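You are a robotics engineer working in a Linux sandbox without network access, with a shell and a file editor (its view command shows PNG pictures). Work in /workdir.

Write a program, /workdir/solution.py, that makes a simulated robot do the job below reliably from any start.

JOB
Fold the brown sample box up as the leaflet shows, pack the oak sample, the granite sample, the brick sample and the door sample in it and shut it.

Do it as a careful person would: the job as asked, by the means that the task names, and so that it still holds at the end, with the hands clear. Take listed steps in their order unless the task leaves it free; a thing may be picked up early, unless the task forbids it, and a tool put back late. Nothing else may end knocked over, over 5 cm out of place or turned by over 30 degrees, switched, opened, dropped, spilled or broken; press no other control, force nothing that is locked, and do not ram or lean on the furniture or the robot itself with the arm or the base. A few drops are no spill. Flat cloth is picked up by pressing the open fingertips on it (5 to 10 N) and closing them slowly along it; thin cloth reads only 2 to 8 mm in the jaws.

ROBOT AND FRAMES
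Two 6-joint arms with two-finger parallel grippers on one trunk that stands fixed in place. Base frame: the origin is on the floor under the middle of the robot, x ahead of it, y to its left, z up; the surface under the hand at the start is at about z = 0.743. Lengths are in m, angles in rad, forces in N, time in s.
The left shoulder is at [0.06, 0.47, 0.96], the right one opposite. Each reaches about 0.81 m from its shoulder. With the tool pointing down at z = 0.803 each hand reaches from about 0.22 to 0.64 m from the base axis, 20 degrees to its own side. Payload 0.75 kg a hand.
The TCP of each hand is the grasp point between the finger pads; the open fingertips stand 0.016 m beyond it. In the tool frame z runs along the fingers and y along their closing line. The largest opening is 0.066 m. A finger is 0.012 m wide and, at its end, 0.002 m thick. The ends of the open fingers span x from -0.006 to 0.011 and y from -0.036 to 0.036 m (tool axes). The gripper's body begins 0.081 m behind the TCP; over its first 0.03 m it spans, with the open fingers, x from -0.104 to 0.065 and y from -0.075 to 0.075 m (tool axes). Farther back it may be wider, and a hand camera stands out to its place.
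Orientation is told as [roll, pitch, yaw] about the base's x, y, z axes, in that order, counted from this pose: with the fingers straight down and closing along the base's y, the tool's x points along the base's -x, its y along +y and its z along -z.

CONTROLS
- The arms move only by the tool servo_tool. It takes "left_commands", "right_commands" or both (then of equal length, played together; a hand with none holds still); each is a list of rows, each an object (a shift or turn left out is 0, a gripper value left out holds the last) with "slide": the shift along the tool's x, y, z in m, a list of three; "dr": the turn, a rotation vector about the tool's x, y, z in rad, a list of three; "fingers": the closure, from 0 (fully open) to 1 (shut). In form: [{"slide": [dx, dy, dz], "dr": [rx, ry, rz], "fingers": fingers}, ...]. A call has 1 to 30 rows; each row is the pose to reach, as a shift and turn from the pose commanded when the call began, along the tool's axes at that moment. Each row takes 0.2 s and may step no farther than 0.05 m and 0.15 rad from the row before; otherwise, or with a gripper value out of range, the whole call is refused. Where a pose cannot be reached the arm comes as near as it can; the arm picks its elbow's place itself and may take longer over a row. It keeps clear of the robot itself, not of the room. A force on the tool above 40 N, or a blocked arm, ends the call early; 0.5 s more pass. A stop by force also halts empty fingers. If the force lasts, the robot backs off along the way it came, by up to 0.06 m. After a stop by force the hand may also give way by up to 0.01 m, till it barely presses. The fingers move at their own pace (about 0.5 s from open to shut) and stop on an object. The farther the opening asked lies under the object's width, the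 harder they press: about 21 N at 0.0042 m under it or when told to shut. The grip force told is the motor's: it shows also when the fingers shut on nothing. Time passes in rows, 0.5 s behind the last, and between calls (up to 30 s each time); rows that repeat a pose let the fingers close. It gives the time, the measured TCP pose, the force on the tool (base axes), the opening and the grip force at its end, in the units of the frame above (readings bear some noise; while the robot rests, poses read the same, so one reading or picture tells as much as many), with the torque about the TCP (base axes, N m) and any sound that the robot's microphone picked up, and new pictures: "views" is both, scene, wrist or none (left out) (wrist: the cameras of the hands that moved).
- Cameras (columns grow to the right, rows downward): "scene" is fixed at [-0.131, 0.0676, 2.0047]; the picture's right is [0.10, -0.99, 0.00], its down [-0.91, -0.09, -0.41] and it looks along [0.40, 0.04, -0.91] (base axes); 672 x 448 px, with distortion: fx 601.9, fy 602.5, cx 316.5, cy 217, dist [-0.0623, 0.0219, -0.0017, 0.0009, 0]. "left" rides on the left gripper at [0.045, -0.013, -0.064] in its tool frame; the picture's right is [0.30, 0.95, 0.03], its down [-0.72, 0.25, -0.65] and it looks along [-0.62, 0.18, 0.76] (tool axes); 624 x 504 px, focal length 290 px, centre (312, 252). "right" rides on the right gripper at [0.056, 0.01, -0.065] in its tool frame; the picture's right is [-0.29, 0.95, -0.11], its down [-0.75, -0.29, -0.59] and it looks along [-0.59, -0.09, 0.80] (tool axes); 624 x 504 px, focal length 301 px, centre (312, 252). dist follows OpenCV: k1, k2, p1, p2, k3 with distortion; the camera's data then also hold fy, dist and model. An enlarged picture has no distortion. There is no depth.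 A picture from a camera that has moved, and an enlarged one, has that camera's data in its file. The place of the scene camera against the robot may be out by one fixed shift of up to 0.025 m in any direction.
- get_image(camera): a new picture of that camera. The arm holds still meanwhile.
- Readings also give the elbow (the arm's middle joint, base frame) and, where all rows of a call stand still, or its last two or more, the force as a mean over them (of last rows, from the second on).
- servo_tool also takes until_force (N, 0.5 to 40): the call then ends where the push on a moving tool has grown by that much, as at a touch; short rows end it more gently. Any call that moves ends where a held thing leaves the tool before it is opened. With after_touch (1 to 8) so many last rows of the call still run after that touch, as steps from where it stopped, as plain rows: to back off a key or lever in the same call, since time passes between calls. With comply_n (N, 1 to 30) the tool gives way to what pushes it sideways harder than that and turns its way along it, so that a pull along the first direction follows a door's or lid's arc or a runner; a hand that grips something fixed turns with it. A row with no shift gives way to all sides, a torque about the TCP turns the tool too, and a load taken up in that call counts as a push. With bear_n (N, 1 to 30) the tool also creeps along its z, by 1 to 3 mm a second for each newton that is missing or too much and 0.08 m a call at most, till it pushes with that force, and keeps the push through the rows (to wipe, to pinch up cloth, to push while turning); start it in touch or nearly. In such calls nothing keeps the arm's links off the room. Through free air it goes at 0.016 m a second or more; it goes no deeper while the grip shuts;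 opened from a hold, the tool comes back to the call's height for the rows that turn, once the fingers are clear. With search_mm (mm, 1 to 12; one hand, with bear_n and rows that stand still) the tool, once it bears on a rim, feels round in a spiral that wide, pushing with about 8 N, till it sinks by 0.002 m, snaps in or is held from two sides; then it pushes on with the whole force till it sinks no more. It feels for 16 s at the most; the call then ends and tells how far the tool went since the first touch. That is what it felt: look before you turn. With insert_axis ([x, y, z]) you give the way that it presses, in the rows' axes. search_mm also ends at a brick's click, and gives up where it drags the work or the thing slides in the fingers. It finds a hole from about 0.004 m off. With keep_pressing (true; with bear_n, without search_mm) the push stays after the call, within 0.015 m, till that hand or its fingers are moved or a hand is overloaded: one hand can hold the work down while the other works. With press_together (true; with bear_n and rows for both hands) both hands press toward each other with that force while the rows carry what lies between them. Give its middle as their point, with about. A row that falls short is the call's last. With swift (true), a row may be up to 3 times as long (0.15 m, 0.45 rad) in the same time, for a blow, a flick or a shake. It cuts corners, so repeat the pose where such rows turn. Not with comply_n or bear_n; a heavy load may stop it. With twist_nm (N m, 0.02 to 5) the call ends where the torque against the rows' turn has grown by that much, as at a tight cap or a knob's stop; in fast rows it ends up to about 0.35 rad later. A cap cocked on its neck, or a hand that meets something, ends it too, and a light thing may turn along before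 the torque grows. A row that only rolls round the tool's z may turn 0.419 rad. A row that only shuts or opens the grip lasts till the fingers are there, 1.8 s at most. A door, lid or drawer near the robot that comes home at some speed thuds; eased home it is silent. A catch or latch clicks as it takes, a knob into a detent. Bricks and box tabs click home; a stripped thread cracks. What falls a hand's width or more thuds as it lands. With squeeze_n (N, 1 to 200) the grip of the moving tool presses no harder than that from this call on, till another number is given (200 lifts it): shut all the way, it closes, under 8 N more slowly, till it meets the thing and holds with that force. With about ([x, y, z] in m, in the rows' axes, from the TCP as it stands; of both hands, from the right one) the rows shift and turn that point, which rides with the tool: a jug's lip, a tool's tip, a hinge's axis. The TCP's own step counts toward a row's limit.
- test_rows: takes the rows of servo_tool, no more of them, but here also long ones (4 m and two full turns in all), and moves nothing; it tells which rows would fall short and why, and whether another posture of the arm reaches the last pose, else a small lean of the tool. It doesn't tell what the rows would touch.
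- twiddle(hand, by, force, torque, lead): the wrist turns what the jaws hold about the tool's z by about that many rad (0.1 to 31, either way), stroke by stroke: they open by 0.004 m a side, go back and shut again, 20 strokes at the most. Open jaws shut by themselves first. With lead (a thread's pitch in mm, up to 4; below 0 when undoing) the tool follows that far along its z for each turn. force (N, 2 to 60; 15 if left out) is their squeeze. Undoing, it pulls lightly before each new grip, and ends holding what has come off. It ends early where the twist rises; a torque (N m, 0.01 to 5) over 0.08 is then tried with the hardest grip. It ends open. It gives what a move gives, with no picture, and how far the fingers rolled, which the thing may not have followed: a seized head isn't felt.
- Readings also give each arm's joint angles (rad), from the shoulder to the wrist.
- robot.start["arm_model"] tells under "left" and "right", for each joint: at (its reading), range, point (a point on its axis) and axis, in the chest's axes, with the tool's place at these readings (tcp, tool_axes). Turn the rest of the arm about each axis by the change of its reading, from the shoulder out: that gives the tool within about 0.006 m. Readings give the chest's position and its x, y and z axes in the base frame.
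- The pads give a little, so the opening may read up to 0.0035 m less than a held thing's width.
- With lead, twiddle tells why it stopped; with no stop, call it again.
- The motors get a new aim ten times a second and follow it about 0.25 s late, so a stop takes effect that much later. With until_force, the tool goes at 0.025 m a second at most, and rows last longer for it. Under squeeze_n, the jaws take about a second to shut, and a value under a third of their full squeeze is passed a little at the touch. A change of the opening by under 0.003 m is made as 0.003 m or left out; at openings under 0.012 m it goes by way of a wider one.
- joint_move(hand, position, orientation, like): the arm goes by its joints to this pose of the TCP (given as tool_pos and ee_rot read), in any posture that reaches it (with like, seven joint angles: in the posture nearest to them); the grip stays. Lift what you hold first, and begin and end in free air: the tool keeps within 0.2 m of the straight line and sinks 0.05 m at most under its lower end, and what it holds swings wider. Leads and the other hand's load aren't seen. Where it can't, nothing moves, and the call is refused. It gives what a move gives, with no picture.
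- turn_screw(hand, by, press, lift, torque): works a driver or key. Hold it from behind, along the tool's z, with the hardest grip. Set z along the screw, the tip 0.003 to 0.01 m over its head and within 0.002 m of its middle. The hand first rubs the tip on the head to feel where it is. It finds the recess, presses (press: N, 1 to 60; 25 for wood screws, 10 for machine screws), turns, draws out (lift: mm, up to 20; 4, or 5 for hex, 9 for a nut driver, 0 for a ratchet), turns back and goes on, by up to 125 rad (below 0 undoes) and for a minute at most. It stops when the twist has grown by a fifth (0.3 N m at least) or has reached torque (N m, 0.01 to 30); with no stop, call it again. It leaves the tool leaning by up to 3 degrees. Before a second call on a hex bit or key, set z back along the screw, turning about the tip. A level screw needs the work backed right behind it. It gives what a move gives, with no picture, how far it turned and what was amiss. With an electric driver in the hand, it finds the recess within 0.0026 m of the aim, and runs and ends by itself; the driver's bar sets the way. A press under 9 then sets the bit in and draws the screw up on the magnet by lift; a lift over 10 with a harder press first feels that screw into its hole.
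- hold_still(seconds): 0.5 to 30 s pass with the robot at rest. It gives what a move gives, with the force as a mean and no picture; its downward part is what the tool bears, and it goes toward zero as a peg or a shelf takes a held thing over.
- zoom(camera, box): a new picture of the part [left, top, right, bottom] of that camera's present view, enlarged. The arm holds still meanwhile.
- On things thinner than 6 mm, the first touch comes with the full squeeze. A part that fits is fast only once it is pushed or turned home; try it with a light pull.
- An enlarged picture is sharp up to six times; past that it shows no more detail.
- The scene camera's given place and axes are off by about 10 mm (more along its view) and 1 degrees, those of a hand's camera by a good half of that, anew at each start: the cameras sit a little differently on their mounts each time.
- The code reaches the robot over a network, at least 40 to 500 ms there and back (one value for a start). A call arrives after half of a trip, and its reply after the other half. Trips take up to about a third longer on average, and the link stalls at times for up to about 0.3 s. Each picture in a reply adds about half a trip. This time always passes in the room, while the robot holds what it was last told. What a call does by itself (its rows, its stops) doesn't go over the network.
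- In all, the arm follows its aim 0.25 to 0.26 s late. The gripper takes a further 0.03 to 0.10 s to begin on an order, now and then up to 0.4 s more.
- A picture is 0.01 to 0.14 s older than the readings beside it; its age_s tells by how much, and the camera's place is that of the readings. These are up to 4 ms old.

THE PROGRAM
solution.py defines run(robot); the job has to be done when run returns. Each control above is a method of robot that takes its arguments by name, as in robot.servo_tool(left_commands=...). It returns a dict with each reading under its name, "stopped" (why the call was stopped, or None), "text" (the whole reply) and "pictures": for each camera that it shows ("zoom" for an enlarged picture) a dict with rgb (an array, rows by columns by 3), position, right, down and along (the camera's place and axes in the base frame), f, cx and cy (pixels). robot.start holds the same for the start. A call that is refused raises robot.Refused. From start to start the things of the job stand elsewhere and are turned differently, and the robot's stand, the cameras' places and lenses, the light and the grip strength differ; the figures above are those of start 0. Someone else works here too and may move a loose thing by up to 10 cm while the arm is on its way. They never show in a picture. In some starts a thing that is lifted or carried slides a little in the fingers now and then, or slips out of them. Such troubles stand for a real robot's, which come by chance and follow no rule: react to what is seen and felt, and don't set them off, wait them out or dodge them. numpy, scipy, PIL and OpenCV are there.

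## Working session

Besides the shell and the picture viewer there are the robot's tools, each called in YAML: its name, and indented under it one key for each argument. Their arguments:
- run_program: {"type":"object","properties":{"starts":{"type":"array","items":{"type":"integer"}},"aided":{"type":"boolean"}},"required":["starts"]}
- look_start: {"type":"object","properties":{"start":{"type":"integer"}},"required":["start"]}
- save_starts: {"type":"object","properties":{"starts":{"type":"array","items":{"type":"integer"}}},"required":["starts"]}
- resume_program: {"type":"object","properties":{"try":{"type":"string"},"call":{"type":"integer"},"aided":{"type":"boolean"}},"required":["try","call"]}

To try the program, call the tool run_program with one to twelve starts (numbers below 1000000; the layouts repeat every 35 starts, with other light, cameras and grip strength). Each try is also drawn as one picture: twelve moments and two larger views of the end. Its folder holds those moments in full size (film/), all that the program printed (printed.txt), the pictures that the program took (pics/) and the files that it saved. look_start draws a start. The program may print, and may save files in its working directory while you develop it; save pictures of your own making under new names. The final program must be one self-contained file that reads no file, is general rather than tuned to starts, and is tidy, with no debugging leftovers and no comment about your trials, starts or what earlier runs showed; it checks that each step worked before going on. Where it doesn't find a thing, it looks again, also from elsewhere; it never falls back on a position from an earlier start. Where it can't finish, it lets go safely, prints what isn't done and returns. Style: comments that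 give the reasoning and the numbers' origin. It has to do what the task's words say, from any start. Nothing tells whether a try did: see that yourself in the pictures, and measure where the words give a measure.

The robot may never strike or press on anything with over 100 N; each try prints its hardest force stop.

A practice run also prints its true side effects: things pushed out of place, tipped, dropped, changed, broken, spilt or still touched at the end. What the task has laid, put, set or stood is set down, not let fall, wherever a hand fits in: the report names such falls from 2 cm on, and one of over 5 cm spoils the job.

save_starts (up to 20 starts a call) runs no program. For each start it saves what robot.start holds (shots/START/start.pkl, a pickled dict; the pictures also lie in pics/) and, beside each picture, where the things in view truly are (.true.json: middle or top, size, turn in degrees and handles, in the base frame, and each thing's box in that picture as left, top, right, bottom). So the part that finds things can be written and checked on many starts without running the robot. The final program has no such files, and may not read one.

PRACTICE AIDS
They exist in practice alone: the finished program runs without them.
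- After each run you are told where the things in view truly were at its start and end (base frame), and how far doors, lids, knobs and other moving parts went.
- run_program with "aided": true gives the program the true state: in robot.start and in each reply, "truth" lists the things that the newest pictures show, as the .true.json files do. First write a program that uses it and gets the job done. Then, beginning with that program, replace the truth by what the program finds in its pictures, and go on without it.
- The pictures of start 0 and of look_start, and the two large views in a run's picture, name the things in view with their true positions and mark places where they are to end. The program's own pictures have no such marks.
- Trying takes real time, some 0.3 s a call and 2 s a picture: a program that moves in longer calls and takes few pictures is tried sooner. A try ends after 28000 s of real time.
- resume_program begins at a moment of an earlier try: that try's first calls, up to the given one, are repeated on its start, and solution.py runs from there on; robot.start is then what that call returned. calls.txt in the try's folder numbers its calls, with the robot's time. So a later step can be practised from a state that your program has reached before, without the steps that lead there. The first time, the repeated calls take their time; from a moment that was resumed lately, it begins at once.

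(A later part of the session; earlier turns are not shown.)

```bash
cd /workdir && cat src/p9_placing.py src/pa_folding.py
```

```text
# ----------------------------------------------------------------------------------------- getting ready for a step

ON_BOTTOM = [hand_pose((x, 20, CARD)) for x in (60, 0, -60)]


class Placer(Carrier):
    """Putting the box where there is room for a step, and keeping it there."""

    def hover(self, way):
        """Go to the first point of a step, and make sure that the box is still where it was."""
        self.travel(self.left, way.pose, WIDEST)
        view, before = self.picture(self.left), self.box.values[:3].copy()
        view.seek_card(self.left.card_colour)
        if in_place(view, self.box) < 0.5:
            self.look()
            if norm((self.box.values[:3] - before) * (1, 1, 3)) > 5:
                raise Setback("the box has been moved")
            self.travel(self.left, way.pose)
        self.left.squeeze = 200
        self.left.fingers(way.width)

    def let_creep(self):
        self.left.reply = self.robot.hold_still(seconds=CREEP_TIME)

    def pinch(self, thinnest=0.8, thickest=5.0):
        """Shut the fingers on the card.  A crease that is too stiff for them softens while it is held."""
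        self.left.squeeze = 200
        self.left.fingers(0)
        before = thickest + 15
        while thickest < self.left.opening() < before - 0.3:
            before = self.left.opening()
            self.let_creep()
        if not thinnest < self.left.opening() < thickest:
            raise Setback("the fingers have not got hold of the card")

    def handles(self):
        """Hand poses, in the box's frame, that hold it by a standing wall and can be reached where it is.  The
        locked front wall is stiff enough for a hand that leans to reach farther."""
        if self.front_locked:
            walls = [("front wall", -3.5, lean) for lean in (0, -12, 12, -24, 24)]
        else:
            walls = [(side, 0, 0) for side in ("near side", "far side") if self.box[side] > 70]
        holds = [across(self.box.crease(wall), Style(lean, flip), (middle, 33), 89)
                 for (wall, middle, lean), flip in product(walls, (1, -1))]
        leeways = [self.room.leeway(self.left, hold[None]) for hold in holds]
        least = min(max(leeways), -5) if self.front_locked else -5
        return [inv(self.box.pose) @ hold for hold, leeway in zip(holds, leeways) if leeway >= least]

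    def slide_to(self, place):
        """Slide the box over the table: by a wall, or else under the fingertips, which cannot turn it."""
        arm, ends = self.left, lying([self.box.values[:3], place], self.box.z)
        start, goal = ends @ max(self.handles() or ON_BOTTOM,
                                 key=lambda hold: min(self.room.leeway(arm, ends @ hold), 30) - slant(hold))
        if self.handles():
            self.hover(Way(start @ shift(-40 * Z), 46))
            arm.move(start, pace=10)
            self.pinch(thickest=12)
            arm.follow([Way(goal)] * 2, pace=14)
        else:
            # The card creeps behind the fingertips by about an eighth of the way.
            goal = shift((goal - start)[:3, 3] / 8) @ goal
            self.hover(Way(raised(start, 40), WIDEST))
            arm.bear([Way(start, None, 6)] + [Way(start, None, 12)] * 2, 11, 17, per_call=1, pace=6)
            arm.bear([Way(T, None, 12) for T in straight(start, goal, 10, 5)], 11, 17, per_call=4)
        self.box.values[:3] = place
        arm.let_go(max(arm.opening(), 36), 45)

    def rests(self):
        """Poses, in the box's frame, in which the right hand can rest on its front end, leaning away from it.  On
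        the standing front wall that is at a corner, where the tuck does not come down."""
        spots, leans = ((grid((-90, 90), [-74], [59]), (45, 60)) if self.front_locked else
                        (grid((-55, 0, 55), [-186], [CARD + 2]), (30, 44)))
        return np.array([hand_pose(spot, (*polar(sin(lean), toward), -cos(lean)), (*polar(flip, toward + 90), 0))
                         for spot, lean, toward, flip in product(spots, leans, (70, 90, 110), (1, -1))])

    def best_rest(self, rests, poses):
        """The rest that leaves the most leeway while the left hand goes through the poses, and that leeway.  The
        right hand comes and goes at the first and the last of them.  The robot keeps its arms 15 mm apart."""
        def gaps(right, left):
            distances = cdist(balls(self.right, right).reshape(-1, 3), balls(self.left, left).reshape(-1, 3))
            return distances.reshape(len(right), -1).min(1) - 2 * BALL - 15

        leeway = self.room.leeway(self.right, np.stack([raised(rests, 15) @ shift(-90 * Z), rests], 1))
        rests, leeway = (values[leeway >= min(leeway.max(), -7)] for values in (rests, leeway))
        coming = raised(rests, 15) @ shift(-60 * Z)
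        leeway = np.minimum.reduce([leeway, gaps(rests, poses), gaps(coming, poses[[0, -1]])])
        return rests[leeway.argmax()], leeway.max()

    def steady(self, ways):
        arm, (rest, _) = self.right, self.best_rest(self.box.pose @ self.rests(), np.array([way.pose for way in ways]))
        self.travel(arm, raised(rest, 15) @ shift(-90 * Z), 8 if self.front_locked else 20)
        arm.move(raised(rest, 15))
        arm.settle(2)
        arm.move(rest, press=4, pace=5)
        arm.bear([Way(rest, None, 10)] * 3, 9, 14, per_call=1)

    def stop_steadying(self):
        above = raised(self.right.aim(), 8)
        self.right.follow([Way(above), Way(above @ shift(-90 * Z))], pace=12)
        self.park(self.right)

    def choose(self, plan, leans, steadied, left_of, may_slide=True):
        """The best place of the box and the best style for a step, and their leeway."""
        def other_leeway(box, poses):
            leeways = [moved(box, PANELS["bottom"].pieces[0])[:, 1].min() - left_of]
            if not np.allclose(box, self.box.pose):
                leeways.append(self.room.leeway(self.left, (box @ (handles or ON_BOTTOM))[:, None]).max())
            if steadied:
                leeways.append(self.best_rest(box @ rests, poses)[1])
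            return min(leeways)

        handles, rests = self.handles(), self.rests()
        best_of = partial(self.room.choose, self.left, self.box, plan, leans, other_leeway)
        if not may_slide:
            return best_of(np.empty((0, 3)))
        yaws, turns = (range(-48, 49, 8), range(-6, 7, 2)) if handles else (self.box.values[2:3], [0])
        best = best_of(grid(range(290, 531, 15), range(100, 521, 20), yaws))
        return best if best.leeway > -2 else best_of(best.place + grid(range(-24, 25, 4), range(-40, 41, 8), turns))

    def make_room(self, plan, choose, leeway):
        """Lay aside the samples that keep a step from having clearly more than this leeway."""
        samples, self.room.samples = self.room.samples, []
        bare, self.room.samples = choose(), samples
        if bare.leeway > leeway + 3:
            box = self.box.changed(np.r_[bare.place, self.box.values[3:]])
            ways = plan(box, bare.style)
            points = np.concatenate([self.box.corners(), box.corners()]
                                    + [moved(way.pose, HAND_OUTLINE) for way in ways]
                                    + [way.box for way in ways if way.box is not None])
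            needed = hull_of(points[points[:, 2] < box.z + 35])
            self.clear(lambda at: -depth_in(needed, at), 40, 50)

    def approach(self, plan, leans=(0,), steadied=False, left_of=-np.inf):
        """Put the box where there is room for the ways plan(box, style), go to the first and return the style."""
        choose = partial(self.choose, plan, leans, steadied, left_of)
        for slides_left in (3, 2, 1, 0):
            place, style, leeway = choose(slides_left > 0)
            if leeway < -5 and slides_left == 3 and not self.slots:
                self.make_room(plan, choose, leeway)
                place, style, leeway = choose()
            if leeway < -15:  # The margins are used up.
                break
            if norm((place - self.box.values[:3]) * (1, 1, 3)) <= max(0, leeway - 4 * slides_left) / 2:
                self.hover(plan(self.box, style)[0])
                if steadied:
                    self.steady(plan(self.box, style))
                return style
            self.slide_to(place)
            self.look()
        raise Setback("there is no room for this step")
# ---------------------------------------------------------------------------------------------------------- folding

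LEANS = (0, -8, 8, -16, 16, -24, 24)


def joined(stages, count=None):
    """A plan made of a fold's stages, or of the first so many."""
    return lambda box, style: sum(stages(box, style)[:count], [])


def swept(box, name):
    """The box's corners while one of its flaps comes upright."""
    return np.concatenate([box.folded({name: angle}).corners() for angle in (55, 70, 90)])


class Folder(Placer):
    """The ways of folding.  The box weighs next to nothing, so in each the table takes the counter force."""

    def lean_share(self, style):
        """Which fingertip bears the hand: 1 for the outer one alone, -1 for the inner one."""
        axes, force = self.left.at()[:3, :3], self.left.reading("ft_force")
        torque = 1e3 * self.left.reading("torque") - np.cross(TIP_BEYOND_TCP * axes[:, 2], force)
        return torque @ np.cross(style.flip * axes[:, 1], Z) / max(force[2], 12) / (self.left.opening() / 2)

    def hangs(self, name, height):
        """Whether a flap's outline fits clearly better to a box at this height than to one on the table."""
        view = self.picture(self.left)
        view.seek_card(self.left.card_colour)
        low, high = (measure([view], Box(self.box.values, self.box.z + up), [name], 20, 5) for up in (0, height))
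        return high.share > max(low.share + 0.1, 0.8)

    def pry_up(self, name):
        """Start a flap that lies flat.  One fingertip stands behind its crease, the other on the table at its
        edge; they squeeze, and as the hand leans over the crease, friction takes the edge along."""
        arm, width, press = self.left, PANELS[name].width, 22
        wide = min(WIDEST, width + 14)
        tilt = -np.degrees(CARD / wide) - 1

        def way(box, style, tilt, opening, grip=None, press=press):
            foot = (width + 4.5 - wide - max(tilt, 0) / 15, CARD / 2 + opening * sin(max(-5 - tilt, 0)))
            return Way(across(box.crease(name), style, foot, 90 + tilt, -opening / 2), grip, press)

        def plan(box, style):
            ways = [way(box, style, t, wide) for t in (tilt, 15, 30, 45)]
            return [Way(raised(ways[0].pose, 25), wide, box=swept(box, name))] + ways

        style = self.approach(plan, LEANS[:5])
        at = partial(way, self.box, style)
        arm.squeeze = 15
        arm.move(raised(at(tilt, wide).pose, 10), pace=6)
        arm.settle()
        arm.bear([at(tilt, wide, press=3)], -99, 10, pace=4)
        # The outer fingertip lands first.  Lean back till the inner one bears most: then both are down.  It must
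        # bear 25 N, or its friction (0.6) cannot hold the squeeze.
        for _ in range(10):
            arm.bear([at(tilt, wide)], 26, 28, pace=4, planted=True)
            share = self.lean_share(style)
            if share > -0.35:
                tilt += 0.8 + 0.6 * min(share, 1)
            elif arm.reading("ft_force")[2] > 23:
                break
        arm.bear([at(tilt, wide - d, width - 3) for d in (1, 3, 4.5, 4.5, 4.5)], 26, 28, per_call=5, planted=True)
        held = arm.opening()
        self.expect({name: 18})
        for tilt in np.r_[tilt + np.arange(1.5, 12, 2), np.linspace(tilt + 15, 44, 7)]:
            arm.bear([at(tilt, held)], *((25, 27) if tilt < 15 else (21, 23)), planted=True)
            if arm.opening() < width - 2:  # A fingertip has slipped.
                break
        if arm.reading("grasp_force") > 4:
            self.let_creep()
        # The flap is eased back before it is let go, or it would kick the box away.
        arm.follow(sweep(lambda tilt, press: at(tilt, held, None, press), [(tilt, press - 3), (tilt / 2, 6)], 6),
                   planted=True)
        arm.follow([Way(raised(arm.aim(), 3), WIDEST)] * 3 + [Way(raised(arm.aim(), 40))] * 2, pace=8)
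        if self.hangs(name, 40):  # The crease has nipped the inner fingertip.  Rocking onto the outer one frees it.
            arm.follow(sweep(at, [(tilt / 2, WIDEST, WIDEST, 0), (10, 27, 27, 4), (-18, 27, 27, 12)]), pace=8)
            arm.rise(30, pace=8)

    def bend(self, name, top):
        """Pull a started flap upright between the closing fingers, and bend it over to the angle top."""
        arm, width = self.left, PANELS[name].width

        def stages(box, style):
            crease, start = box.crease(name), min(box[name], 90)
            depth = min(16, width * sin(start) - 3)
            radius = width - depth

            def wedge(angle, spare):
                # The outer finger lies against the flap's edge, the inner one's tip on its face.  Friction keeps
                # the edge from sliding, so the hand has to rise with it.
                opening = CARD + depth / np.tan(np.radians(angle))
                tip = polar(width, angle, CARD / 2) - (0, depth)
                return Way(across(crease, style, tip, 90, min(opening, WIDEST - spare) / 2), spare and opening + spare)

            def over(angle, direction, opening, grip, press):
                return Way(across(crease, style, polar(radius, angle, CARD / 2), direction, opening / 2), grip, press)

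            # Leaning past 147 degrees, the hand would touch the table.  To go farther it opens and stands up
            # again, and its upper fingertip alone presses the flap down.
            spare, rest = 12 if start < 60 else 28, KEEPS * top + 4
            firm = (top, top, CARD, 0, 4) if top <= 147 else (141, 141, CARD, 0, 4)
            onward = [[firm, (rest, rest, CARD, 0, 0)]] if top <= 147 else [
                [firm, (145, 120, 20, 20, 7), (150, 100, 26, 26, 8), (top, 92, 26, 26, 8)],
                [(top, 92, 26, 26, 8), (140, 100, 26, 26, 5), (120, 110, 20, 20, 2), (rest, rest, 20, 20, 0)]]
            return ([Way(raised(wedge(start, spare).pose, 25), wedge(start, spare).width, box=swept(box, name))],
                    sweep(wedge, [(start, spare)] + [(start, 0)] * 2, 3) + sweep(wedge, [(start, 0), (90, 0)], 20),
                    sweep(over, [(90, 90, CARD, 0, 0), firm]), *(sweep(over, keys) for keys in onward))

        style = self.approach(joined(stages), LEANS)
        _, upright, *onward, back = stages(self.box, style)
        arm.settle()
        self.expect({name: KEEPS * top})
        arm.squeeze = 22  # Squeezed harder, the flap would be driven into the table like a strut.
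        arm.follow(upright, pace=6)
        self.pinch(thickest=8)
        # A side's ears will catch on the flat walls beside them, and stay bent back by some 9 degrees.
        self.box = self.box.folded({ear: -9 for ear in CREASES if PANELS[ear].parent == name})
        for ways in onward:
            arm.follow(ways)
            self.let_creep()
        arm.follow(back)
        arm.let_go(34, 35)

    def turn_ear(self, name, top):
        """Take an ear from above and turn it in.  The right hand rests on the box, which would turn along."""
        def stages(box, style):
            crease, start = box.crease(name), box[name]
            up = np.sign(crease[2, 1])

            def way(angle, above=0, grip=0):
                return Way(crease @ turn(Y, -angle) @ hand_pose((33, up * (11 + above), 0), -up * Y, style.flip * Z),
                           grip, 2 * (grip == 0))

            return ([way(start, 30, 28), way(start, 0, 28)],
                    sweep(way, [[start], [top]], 28), sweep(way, [[top], [KEEPS * top + 3]], 10))

        arm, style = self.left, self.approach(joined(stages), steadied=True)
        down, round_, back = stages(self.box, style)
        arm.follow(down, pace=8)
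        arm.settle(2)
        self.pinch()
        self.expect({name: KEEPS * top})
        arm.follow(round_)
        self.let_creep()
        arm.follow(back)
        arm.let_go(30, 35)
        self.stop_steadying()

    def tip_forward(self):
        """Crease the front wall by tipping the box over on it.  The grip on the near side is only a pivot: the
        hand drags it forward over the crease and presses down beyond it.  The hand cannot lean aside here; where
        its reach is short, the box is tipped less far by the style's lean."""
        def stages(box, style):
            crease, side, corners = box.crease("front wall"), box.crease("near side"), box.corners()
            along = (inv(crease) @ side)[1, 3]

            def way(tilt, direction, drag, press, lift=0):
                motion = crease @ shift((drag, 0, lift)) @ turn(Y, tilt)
                back = crease[:3, :3] @ (cos(direction), 0, sin(direction))
                return Way(hand_pose(moved(motion, (-16, along, 41)) - 13 * back, -back, style.flip * crease[:3, 1]),
                           0, press, moved(motion @ inv(crease), corners))

            # At the end the hand's body just clears the side's edge.
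            tilt, direction = 92 - style.lean, 46 + style.lean
            ways = sweep(way, [(0, 108, 0, 0), (20, 73, 15, 3), (45, 53, 30, 16), (24 + tilt / 2, direction, 35, 16),
                               (tilt, direction, 35, 8)])
            hold = turn(side[:3, 1], 90 - box["near side"], side[:3, 3]) @ ways[0].pose
            past_platform = np.concatenate([low.box for low in ways[3:5]])
            # The grip creeps up the side by as much as 8 mm, so the hand ends that much higher.  Leaning back past
            # 128 degrees, its body would strike the back ear.
            return ([Way(hold @ shift(-45 * Z), 28, box=past_platform), Way(hold)], ways,
                    sweep(way, [(tilt, direction, 35, 8, 0), (50, 88, 35, 0, 0), (4, 128, 35, 0, 8)]))

        arm, style = self.left, self.approach(joined(stages), (0, 16))
        down, over, back = stages(self.box, style)
        arm.follow(down, pace=8)
        arm.settle()
        self.pinch()
        self.box.values[:2] = moved(self.box.pose, -35 * Y)[:2]
        self.expect({"front wall": KEEPS * (90 - style.lean)})
        arm.bear(over, -99, 22, per_call=4)
        self.let_creep()
        arm.bear(back, -99, 26, per_call=8)
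        arm.fingers(28)
        arm.rise(60, pace=12)

    def roll_front(self):
        """Stand the front wall against the ears, roll the inner wall over them and click its tabs home."""
        def stages(box, style):
            crease, wall = box.crease("front wall"), box["front wall"]
            inner = wall + box["wall top"] + box["inner wall"]

            def way(finger, wall, inner, reach, direction, opening, drag=-4, press=0):
                # One fingertip (1: the outer, -1: the inner) lies on the inner wall, this reach from its crease.
                tip = polar(55, wall) + polar(7, min(inner, 168)) + polar(reach, inner, CARD / 2) - (drag, 0)
                return Way(across(crease, style, tip, direction, finger * opening / 2),
                           opening * (opening > CARD), press)

            def pinching(height, direction, opening, grip, press):
                return Way(across(crease, style, (0, height), direction, opening / 2), grip, press)

            upright, curled = max(inner, 100), (92, 162, 12, 162, CARD, -10, 8)
            return ([way(1, wall, inner, reach, inner, CARD, 0)._replace(width=30) for reach in (70, 12)],
                    # Curl it over in the grip, till it slopes so little that a fingertip does not slide on it.
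                    sweep(partial(way, 1), [(wall, inner, 12, inner, CARD, 0, 0),
                                            (92, upright, 12, upright, CARD, -20, 1), curled], 10),
                    # The outer finger presses it level while the inner one slips out from under it.  It presses
                    # close to the two creases, so that the first bends too: else the tabs would stay too high.
                    sweep(partial(way, 1, 92), [curled[1:6], (178, 11, 152, 32, -4), (184, 11, 115, 60, -4),
                                                (184, 11, 62, 60, -4), (184, 11, 62, 18, -4), (184, 11, 88, 18, -4)]),
                    # The inner finger takes over, the outer one steps down behind the wall, and both close.
                    sweep(partial(way, -1, 92), [(182, 29, 90, 18), (186, 29, 118, 18), (186, 29, 110, 66),
                                                 (188, 29, 72, 66)]),
                    sweep(partial(way, -1, 92), [(188, 29, 72, 66, -4, 5), (192, 29, 75, 42, -2, 5),
                                                 (215, 31, 88, 37, 0, 6), (230, 35, 90, 32, 0, 6)])
                    + sweep(pinching, [(31, 90, 32, 32, 5), (18, 96, 27, 27, 2)], 6),
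                    sweep(pinching, [(18, 96, 27, 27, 2), (15, 98, 20, 0, 2), (15, 90, 10, 0, 4)], 6),
                    # Leaning in and pressing, the inner fingertip drags the tabs down into their slots.
                    sweep(pinching, [(15, 90, 10, 0, 4), (13, 98, 10, 0, 6), (5, 98, 10, 0, 6), (5, 99, 10, 0, 6),
                                     (13, 90, 10, 0, 2)], 4),
                    sweep(pinching, [(13, 90, 18, 18, 0)] * 2 + [(19, 90, 18, 18, 0)] + [(19, 90, 10, 0, 0)] * 2, 3))

        arm, style = self.left, self.approach(joined(stages), LEANS)
        reach, curl, level, change, lower, close, seat, new_grip = stages(self.box, style)
        arm.follow(reach, pace=8)
        arm.settle()
        self.pinch()
        self.expect(*({"front wall": a, "wall top": b, "inner wall": c}
                      for a, b, c in ((90, 80, 100), (45, 25, 35), (48, 40, 5), (52, 45, 55))))
        arm.follow(curl)
        arm.keep_height(level, 10)
        arm.keep_height(change, 9)
        arm.bear(lower, -99, 28, per_call=6)
        self.let_creep()
        arm.bear(close, -99, 28, per_call=6)
        self.pinch(5, 14)
        for way in seat + (new_grip + seat) * 3:
            if arm.clicks < 2:
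                arm.bear([way], -99, 24)
        arm.let_go(44, 70)

    def swing_tray(self, *angles):
        """Take the tray by its front wall and swing it about the back wall's crease to each of these angles."""
        def stages(box, style):
            def way(angle, press):
                tilted = box.folded({"bottom": angle})
                return Way(across(tilted.crease("front wall"), style, (-3.5, 25), 90), 0, press, tilted.corners())

            keys = [(angle, 3 * (angle > 60)) for angle in (box["bottom"], *angles)]
            hold = way(*keys[0]).pose
            return [Way(hold @ shift(-50 * Z), 50), Way(hold)], *(sweep(way, ends, 12) for ends in zip(keys, keys[1:]))

        arm, style = self.left, self.approach(joined(stages), LEANS)
        down, *creasing, last = stages(self.box, style)
        arm.follow(down, pace=8)
        self.pinch(6, 12)
        self.expect({"bottom": angles[-1], "back wall": 0 if angles[-1] else 35})
        for ways in creasing:
            arm.follow(ways)
            self.let_creep()
        arm.follow(last)
        arm.let_go(44, 60)

    def close_lid(self):
        """Swing the lid over with the fingers astride the tuck's fold, squeeze the tuck under so that it passes
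        inside the front wall, and press the lid home.  The right hand keeps the box from sliding meanwhile."""
        def stages(box, style):
            crease, wall = box.crease("back wall"), box["back wall"] - 3

            def way(wall, lid, direction, opening, depth, press):
                # The outer fingertip lies on the lid at this depth behind the fold, aside from the right hand.
                tip = polar(55.1, wall) + polar(153.5, lid, CARD / 2) - polar(depth, max(direction, lid))
                return Way(across(crease, style, tip, direction, opening / 2, -48 * style.flip), opening, press,
                           box.folded({"back wall": wall, "lid": lid - wall}).corners())

            def squeezed(lid, tuck):
                return 88, lid, lid + tuck / 2 - 88, 66 * cos(tuck / 2), 31, 0

            lid = wall + box["lid"]
            first = (wall, lid, np.interp(lid, (32, 70, 96, 120, 150), (75, 105, 125, 125, 86)), 66, 20, 0)
            keys = [(70, 70, 105, 66, 20, 0), (94, 94, 125, 66, 20, 1), (94, 120, 125, 66, 20, 2),
                    (91, 138, 110, 66, 16, 0), (91, 150, 86, 66, 16, 1), (89, 150, 91, 59, 31, 1),
                    squeezed(152, 85), squeezed(154, 110), squeezed(166, 110)]
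            ways = sweep(way, [first] + [key for key in keys if key[1] > min(lid, 149)], 10)
            return ([Way(ways[0].pose @ shift(-75 * Z), WIDEST), ways[0]], ways,
                    sweep(way, [keys[-1], (88, 166, 133, 27, 31, 0), keys[-1]], 5),
                    sweep(way, [keys[-1], (88, 168, 115, 46, 31, 2)]),
                    sweep(way, [(88, 168, 115, 46, 31, 2), (88, 174, 100, 55, 31, 5), (90, 181, 100, 60, 31, 12)]))

        def landed():  # The tuck's edge should by then be 10 mm below the top of the wall.
            return (arm.at() - arm.aim())[2, 3] > 5

        arm, style = self.left, self.approach(joined(stages, 4), LEANS, steadied=True)
        reach, swing, tighter, ease, home = stages(self.box, style)
        arm.follow(reach, pace=10)
        self.expect(*({"back wall": a, "lid": b, "tuck": c}
                      for a, b, c in ((89, 92, 88), (85, 80, 88), (65, 60, 68), (50, 50, 66), (42, 25, 64))))
        arm.bear(swing, -99, 22, per_call=10)
        if landed():
            arm.follow(tighter)
        if landed():
            raise Setback("the tuck has landed on the front wall")
        arm.follow(ease)
        self.stop_steadying()
        arm.bear(home, -99, 22, per_call=6)
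        self.let_creep()
        arm.rise(60, pace=8)
```

```bash
cd /workdir && cat src/p6_room.py src/p7_bench.py
```

```text
# --------------------------------------------------------------------------------------------------------- planning

# Joint ranges to plan in: short of the stops, of a stretched elbow and of a straight wrist, which flips.
EASY_LOW, EASY_HIGH = np.array([-2.9, -1.7, -1.05, -2.4, 0.2, -2.9]), np.array([2.9, 1.15, 1.47, 2.4, 2.1, 2.9])
# A step can be done with the hand leaning along the crease, and with either finger outermost.
Style = namedtuple("Style", "lean flip")
Choice = namedtuple("Choice", "place style leeway")


def across(crease, style, point, direction, offset=0.0, along=0.0):
    """The pose of a hand that closes across a crease.  Seen along the crease, the hand stands in this direction
    from its fingertips, and the point lies offset from the middle between them, toward the smaller angles."""
    back, out = np.array([cos(direction), 0, sin(direction)]), np.array([sin(direction), 0, -cos(direction)])
    return crease @ hand_pose(np.array([point[0], along, point[1]]) - offset * out,
                              -back * cos(style.lean) - Y * sin(style.lean), style.flip * out)


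def slant(poses):
    return np.degrees(np.arccos(np.clip(-poses[..., 2, 2], -1, 1)))


def sweep(make, keys, n=8):
    """Ways made from rows of values, with n even steps from each row to the next."""
    rows = [keys[0]] + [row for a, b in zip(keys, keys[1:]) for row in np.linspace(a, b, n + 1)[1:]]
    return [make(*row) for row in rows]


def forearm(arm, poses):
    """For each hand pose, where the elbow is and which way the forearm runs from it."""
    elbow = SHOULDER[arm.side] + Rotation.from_euler("ZY", posture(arm.side, poses)[:, :2]).apply(UPPER_ARM)
    return elbow[:, None], unit(poses[:, :3, 3] - HAND * poses[:, :3, 2] - elbow)[:, None]


def forearm_gap(arm, poses, points):
    """For each hand pose, how far its set of points is from the forearm, which is some 70 mm thick."""
    elbow, along = forearm(arm, poses)
    points = points - elbow
    return norm(points - along * np.clip((points * along).sum(-1, keepdims=True), 0, FOREARM), axis=-1).min(-1) - 35


def balls(arm, poses):
    """For each hand pose, the middles of balls that make up the hand and the forearm."""
    elbow, along = forearm(arm, poses)
    return np.concatenate([moved(poses, HAND_BALLS), elbow + along * np.arange(100, FOREARM, 35)[:, None]], 1)


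def body_gap(points):
    """How far points are, at least, from the robot's platform and from the arms' feet on it.  What stands too
    high under the platform jams there, so height counts fourfold."""
    x, y, z = np.moveaxis(points, -1, 0)
    from_axis = np.hypot(x - SHOULDER["left"][0], abs(y) - SHOULDER["left"][1])
    return np.minimum(np.maximum(x - PLATFORM_FRONT, np.maximum(z - PLATFORM_TOP, 4 * (PLATFORM_UNDER - z))),
                      np.maximum(from_axis - 120, abs(z - 910) - 90))


def hull_of(points):
    return cv2.convexHull(points[:, :2].astype(np.float32))[:, 0].astype(float)


def depth_in(hull, points):
    """How far points are within a convex outline, seen from above."""
    inward = unit(np.roll(hull, -1, 0) - hull) @ [[0, 1], [-1, 0]]
    return (points[..., :2] @ inward.T - (hull * inward).sum(1)).min(-1)


def yielding(leeway):
    """Card gives way where it brushes against something, so the room that it lacks counts half."""
    return np.maximum(leeway, leeway / 2)


class Room:
    """What the hands and the box have to keep clear of, and how far the table is known to reach."""

    def __init__(self, blank):
        # The blank's rim may stand out a little over the table's edge.
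        self.z, self.samples, self.ground = blank.z, [], 0.9 * blank.corners()[:, :2] + 0.1 * blank.values[:2]
        self.bears(self.ground)
        # Till it is found, the leaflet is taken to stand right behind the blank.
        self.leaflet = Leaflet([*moved(blank.pose, 165 * X)[:2], blank.values[2]], blank.z)

    def bears(self, points):
        """The table is convex, so it reaches at least round all that has been seen to stand on it."""
        self.ground = hull_of(np.r_[self.ground, points[:, :2]])

    def footing(self, points):
        return depth_in(self.ground, points)

    def gap(self, points):
        """How far points are, at least, from the robot's body, the leaflet and the samples."""
        x, y, z = np.moveaxis(moved(inv(self.leaflet.pose), points), -1, 0)
        before = (z * LEAFLET_BACK - x * LEAFLET_UP) / np.hypot(LEAFLET_BACK, LEAFLET_UP)
        gaps = [body_gap(points), np.maximum(before, np.maximum(abs(y) - LEAFLET_HALF, z - LEAFLET_UP))]
        for sample in self.samples:
            x, y, z = np.moveaxis(abs(moved(inv(sample.pose), points)) - sample.values[3:] * (0.5, 0.5, 1), -1, 0)
            gaps.append(np.maximum(x, np.maximum(y, z)))
        return np.minimum.reduce(gaps)

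    def leeway(self, arm, poses):
        """By how much a row of hand poses, or each of a stack of such rows, could be off before the hand comes
        within 10 mm of something or a joint leaves its easy range.  A radian counts as 150 mm."""
        q = posture(arm.side, poses) - arm.error[:6]
        swing = abs(np.diff(q, axis=-2)).max((-1, -2), initial=0)
        joints = np.minimum(np.minimum(q - EASY_LOW, EASY_HIGH - q).min((-1, -2)), 1.8 - swing)
        points = moved(poses, HAND_OUTLINE)
        on_table = points[..., 2:, 2].min((-1, -2)) < self.z + 2
        # The robot stops a hand 15 mm from its body, and goes by the readings in that.
        near_body = hand_pose((260, SHOULDER[arm.side][1] / 2, PLATFORM_TOP))
        misread = chain(arm.side, arm.joints(near_body))[0] @ inv(near_body)
        away = poses[..., None, :3, 3] - near_body[:3, 3]
        gap = np.minimum(self.gap(points), body_gap(moved(misread, points - away) + away) - 5)
        return np.minimum(150 * joints, gap.min((-1, -2)) - 10) - 100 * on_table

    def standing(self, places, points):
        """The like for points of the box, in its own frame, with the box at these places."""
        def at(poses):
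            return np.minimum(yielding(self.gap(moved(poses, points)).min(-1) - 6),
                              self.footing(moved(poses, PANELS["bottom"].pieces[0])).min(-1) + 10)

        return in_parts(at, lying(places, self.z))

    def choose(self, arm, box, plan, leans, other_leeway, places):
        """The place of the box and the style that leave a step the most leeway, and that leeway.  Beyond 15 mm
        more is no better; then it counts not to lean the hand and not to move the box, or not far.  Further needs
        are told by other_leeway(box's pose, hand's poses), which is asked only where it can matter."""
        def worth(leeway):
            return min(3 * leeway, leeway, 15)

        def rim(corners):
            return moved(local, np.linspace(corners[:-2:2], corners[2::2], 3, endpoint=False).reshape(-1, 3))

        def some(ways):
            return [ways[k] for k in sorted(set(np.linspace(0, len(ways) - 1, 13).round().astype(int)))]

        here, local, shape = box.values[:3], inv(box.pose), box.corners()
        lifted = {k: rim(way.box) for k, way in enumerate(some(plan(box, Style(0, 1)))) if way.box is not None}
        places = np.r_[[here], places]
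        room = np.minimum.reduce([self.standing(places, points) for points in [rim(shape), *lifted.values()]])
        for share in (0.25, 0.5, 0.75):  # The way there may be as tight as the present place.
            passing = self.standing(here + share * (places - here), rim(shape))
            room -= 100 * (passing < min(passing[0], 0) - 1)
        keep = (room > -10) | (np.arange(len(room)) == 0)
        places, room, options = places[keep], room[keep], []
        boxes = lying(places, self.z)
        effort = np.r_[0, 9 + 0.02 * norm((places - here)[1:] * (1, 1, 5), axis=1)]
        for style in map(Style._make, product(leans, (1, -1))):
            ways = some(plan(box, style))
            poses = boxes[:, None] @ local @ np.array([way.pose for way in ways])
            pressing = moved(poses[:, [way.press > 0 for way in ways]], HAND_OUTLINE[:2])
            leeways = np.minimum.reduce(
                [room, in_parts(partial(self.leeway, arm), poses), self.footing(pressing).min((-1, -2), initial=99)]
                + [yielding(forearm_gap(arm, poses[:, k], moved(boxes, points))) for k, points in lifted.items()])
            options += zip(leeways, effort + 0.35 * abs(style.lean), places, poses, repeat(style))
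        best, most = None, -np.inf
        for leeway, cost, place, poses, style in sorted(options, key=lambda option: option[1] - worth(option[0])):
            if worth(leeway) - cost <= most or best and leeway < -20:
                break
            leeway = min(leeway, other_leeway(lying(place, self.z), poses))
            if worth(leeway) - cost > most:
                best, most = Choice(place, style, leeway), worth(leeway) - cost
        return best
# ---------------------------------------------------------------------------------------------------------- looking

TABLE_ABOUT = 743.0
# Standpoints for calibration: the point of the blank to look at, the camera's offset from it and the hand's roll.
# They begin high, while the arm's error is unknown, and spread over the tilts and rolls that folding needs.
LEFT_STANDPOINTS = [((0, 60), (-90, 0, 330), 0), ((0, 0), (20, -60, 290), -40), ((0, 200), (-40, 90, 280), 40),
                    ((0, 260), (-20, -110, 200), 85), ((-70, 230), (70, 0, 190), 10), ((90, 200), (-140, 0, 170), -10),
                    ((100, 0), (20, 0, 190), 0), ((-100, 0), (-50, -30, 200), 25), ((0, -130), (0, 110, 200), -70),
                    ((0, -120), (-30, -110, 200), -110), ((60, -60), (-130, 0, 210), -170),
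                    ((0, 180), (0, 20, 230), -150)]
RIGHT_STANDPOINTS = [((0, -110), (-50, -140, 330), 70), ((0, -130), (-120, -200, 260), 30),
                     ((0, -130), (60, -200, 260), 110), ((0, -140), (0, -60, 240), 150),
                     ((0, -140), (-40, -100, 220), 0), ((0, -140), (0, -260, 220), 80),
                     ((0, -120), (30, -120, 300), 50)]


class Bench:
    """The robot at the table: what it knows of the things there, and how it looks and gets ready for a step."""

    def __init__(self, robot):
        self.robot = robot
        self.left, self.right = Arm(robot, "left"), Arm(robot, "right")
        self.box = self.room = None
        self.focus, self.outcomes = np.zeros(3), [{}]

    @property
    def front_locked(self):
        return self.left.clicks > 0

    def travel(self, arm, T, width=None, holding=False):
        tops = [self.box.folded(outcome).corners()[:, 2].max() for outcome in self.outcomes]
        top = max(tops) if arm is self.left else self.box.z + 56
        arm.travel(T, max(top + 35, self.box.z + 70), width, holding)

    def park(self, arm):
        T = hand_pose([280, 440 if arm is self.left else -330, 970])
        if norm((arm.aim() - T)[:3, 3]) > 20:
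            self.travel(arm, T, WIDEST)
            arm.command_known = False  # The commanded pose of an idle arm wanders by up to 10 mm in time.

    def picture(self, arm):
        return hand_view(arm, self.robot.get_image(camera=arm.side)["pictures"][arm.side])

    def scene(self, *earlier):
        """A view of the scene camera.  The arms are black, so with earlier pictures they can be taken out."""
        picture = self.robot.get_image(camera="scene")["pictures"]["scene"]
        view = View(picture, camera_pose(picture))
        for other in earlier:
            view.rgb = np.where((other.rgb.sum(-1) > 1.15 * view.rgb.sum(-1))[..., None], other.rgb, view.rgb)
        view.hide_platform()
        return view

    def view_from(self, arm, target, offset, roll=0.0):
        """Look at the target just past the fingertips, from as near to target + offset as there is room for."""
        sight, options = unit(22 * X - arm.mount[:3, 3] * (1, 0.5, 1)), []
        for change in grid(range(-120, 121, 30), range(-240, 121, 30), (0, 40, 80), (-30, 0, 30)):
            eye = target + offset + change[:3]
            R = (hand_pose(eye, target - eye, np.r_[polar(1, 90 + roll + change[3]), 0])[:3, :3]
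                 @ hand_pose(eye, sight)[:3, :3].T)
            options.append((norm(change), pose(R, eye - R @ arm.mount[:3, 3])))
        change, poses = map(np.array, zip(*options))
        leeway = self.room.leeway(arm, poses[:, None])
        if leeway.max() < 15:
            raise Setback("there is no room to look from")
        self.travel(arm, poses[np.where(leeway < 15, np.inf, change).argmin()], WIDEST)
        return self.picture(arm)

    def find_blank(self):
        """Find the flat blank with the scene camera, anywhere within the left arm's reach."""
        views = [self.scene()]
        for arm, y in ((self.right, -330), (self.left, 440), (self.left, 200), (self.left, 650)):
            arm.travel(hand_pose([280, y, 1000]), 1000, WIDEST)
            if arm is self.right:
                continue
            views.append(self.scene(*views))
            blank = Box(np.r_[380, 260, 0, np.zeros(len(CREASES))], TABLE_ABOUT)
            views[-1].seek_card(views[-1].colours_round(blank)[0])
            blank = search(views[-1:], search(views[-1:], blank, 240, 60, 14, 4), 20, 6, 5, 1.5)
            fit = refine(views[-1:], blank, np.r_[20, 20, 5, blank.values[3:]], (8, 0.012))
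            if fit.points > 120:
                return blank, views[-1]
        raise Setback("the flat box was not found")

    def sight_blank(self, arm, standpoints, sightings):
        """Calibrate an arm on the flat blank, from standpoints given as (point of the blank, offset, roll)."""
        enough = len(sightings) + 2 * len(standpoints) // 3
        for point, offset, roll in standpoints:
            try:
                view = self.view_from(arm, moved(self.box.pose, (*point, 0)), offset, roll)
                sighting = sighting_of(self.box, arm, view)
            except Setback:
                continue
            if sighting:
                sightings.append(sighting)
                self.box = calibrate(list(dict.fromkeys(s.arm for s in sightings)), sightings, [], self.box)
        if len(sightings) < enough:
            raise Setback(f"the flat box has been moved, or the {arm.side} hand's camera does not make it out")

    def touch_blank(self, point):
        """The left arm's joint readings with its shut fingers resting on the blank, near this point of it."""
        arm, points = self.left, grid(range(-70, 71, 20), range(-60, 261, 20), [CARD])
        poses = np.array([hand_pose(at) for at in moved(self.box.pose, points)])
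        tight = np.maximum(20 - self.room.leeway(arm, poses[:, None]), 0)
        T = poses[(norm(points[:, :2] - point, axis=1) + 20 * tight).argmin()]
        self.travel(arm, raised(T, 40), 0)
        arm.move(raised(T, 10), pace=12)
        for depth in range(0, 13, 3):
            arm.move(raised(T, -depth), press=3, pace=5)
            if arm.reading("ft_force")[2] > 6:  # Friction alone reads as up to 4 N.
                return posture(arm.side, arm.read())
        raise Setback("the box was not felt where it was seen")

    def survey(self):
        """Find the blank, calibrate both arms and the scene camera on it, and find the leaflet."""
        self.box, scene = self.find_blank()
        self.room, sightings = Room(self.box), []
        self.left.error, self.right.error = np.zeros((2, len(Arm.ERROR_SIZE)))
        self.sight_blank(self.left, LEFT_STANDPOINTS[:-2], sightings)
        scene = self.scene(scene)
        self.park(self.left)
        self.sight_blank(self.right, RIGHT_STANDPOINTS, sightings)
        self.park(self.right)
        self.sight_blank(self.left, LEFT_STANDPOINTS[-2:], sightings)  # These show that it has lain still.
        self.park(self.left)
        scene.seek_card(scene.colours_round(self.box)[0])
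        seen = search([scene], search([scene], self.box, 80, 6, 8, 2), 10, 3, 4, 1)
        fit = refine([scene], seen, np.r_[20, 20, 5, seen.values[3:]], (8, 0.012))
        scene.eye = self.box.pose @ inv(fit.thing.pose) @ fit.eyes[0]
        for sighting in sightings:
            sighting.view.eye = sighting.arm.camera(sighting.q)
        for arm in (self.left, self.right):
            colours = [sighting.view.colours_round(self.box) for sighting in sightings if sighting.arm is arm]
            arm.card_colour, arm.table_colour = np.median(colours, 0)
        self.room = Room(self.box)
        leaflet, agreement = find_leaflet([sighting.view for sighting in sightings] + [scene], self.box.z)
        if agreement > 1:  # As much as one perfect picture.
            self.room.leaflet = leaflet
            self.room.bears(leaflet.corners())
        touches = [self.touch_blank(point) for point in ((60, -40), (0, 40), (40, 220))]
        self.box = calibrate([self.left, self.right], sightings, touches, self.box)
        self.room.z = self.box.z

    def expect(self, *outcomes):
        """Note at which angles a move may leave some creases, the likeliest first.  The next look decides."""
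        self.outcomes = [*outcomes, {name: self.box[name] for name in outcomes[0]}]
        self.box = self.box.folded(outcomes[0])

    def look(self):
        """Measure the box from two sides of the point in focus.  It may have been moved by 10 cm; if it is not
        made out within that, it is looked for farther afield, from higher up."""
        target, views = moved(self.box.pose, self.focus), []
        for offsets, reach, swing, enough in ((((-100, -60, 260), (40, 70, 260)), 130, 30, 0.78),
                                              (((-60, 100, 400), (-60, -100, 400)), 260, 90, 0.66)):
            for offset in sorted(offsets, key=lambda offset: norm(target + offset - self.left.aim()[:3, 3])):
                views.append(self.view_from(self.left, target, offset, self.box.values[2]))
                views[-1].seek_card(self.left.card_colour)
            fits = []
            for outcome in self.outcomes:
                if all(fit.share < 0.88 for fit in fits):  # The right shape has some 0.85 to 0.99 of its outline.
                    fits.append(measure(views, self.box.folded(outcome), list(outcome), reach, swing))
            fit = max(fits, key=lambda fit: fit.points * fit.share ** 3)
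            if fit.points > 60 and fit.share > enough:
                self.box, self.outcomes = fit.thing, [{}]
                return views
        raise Setback("the box does not look as it should")
```

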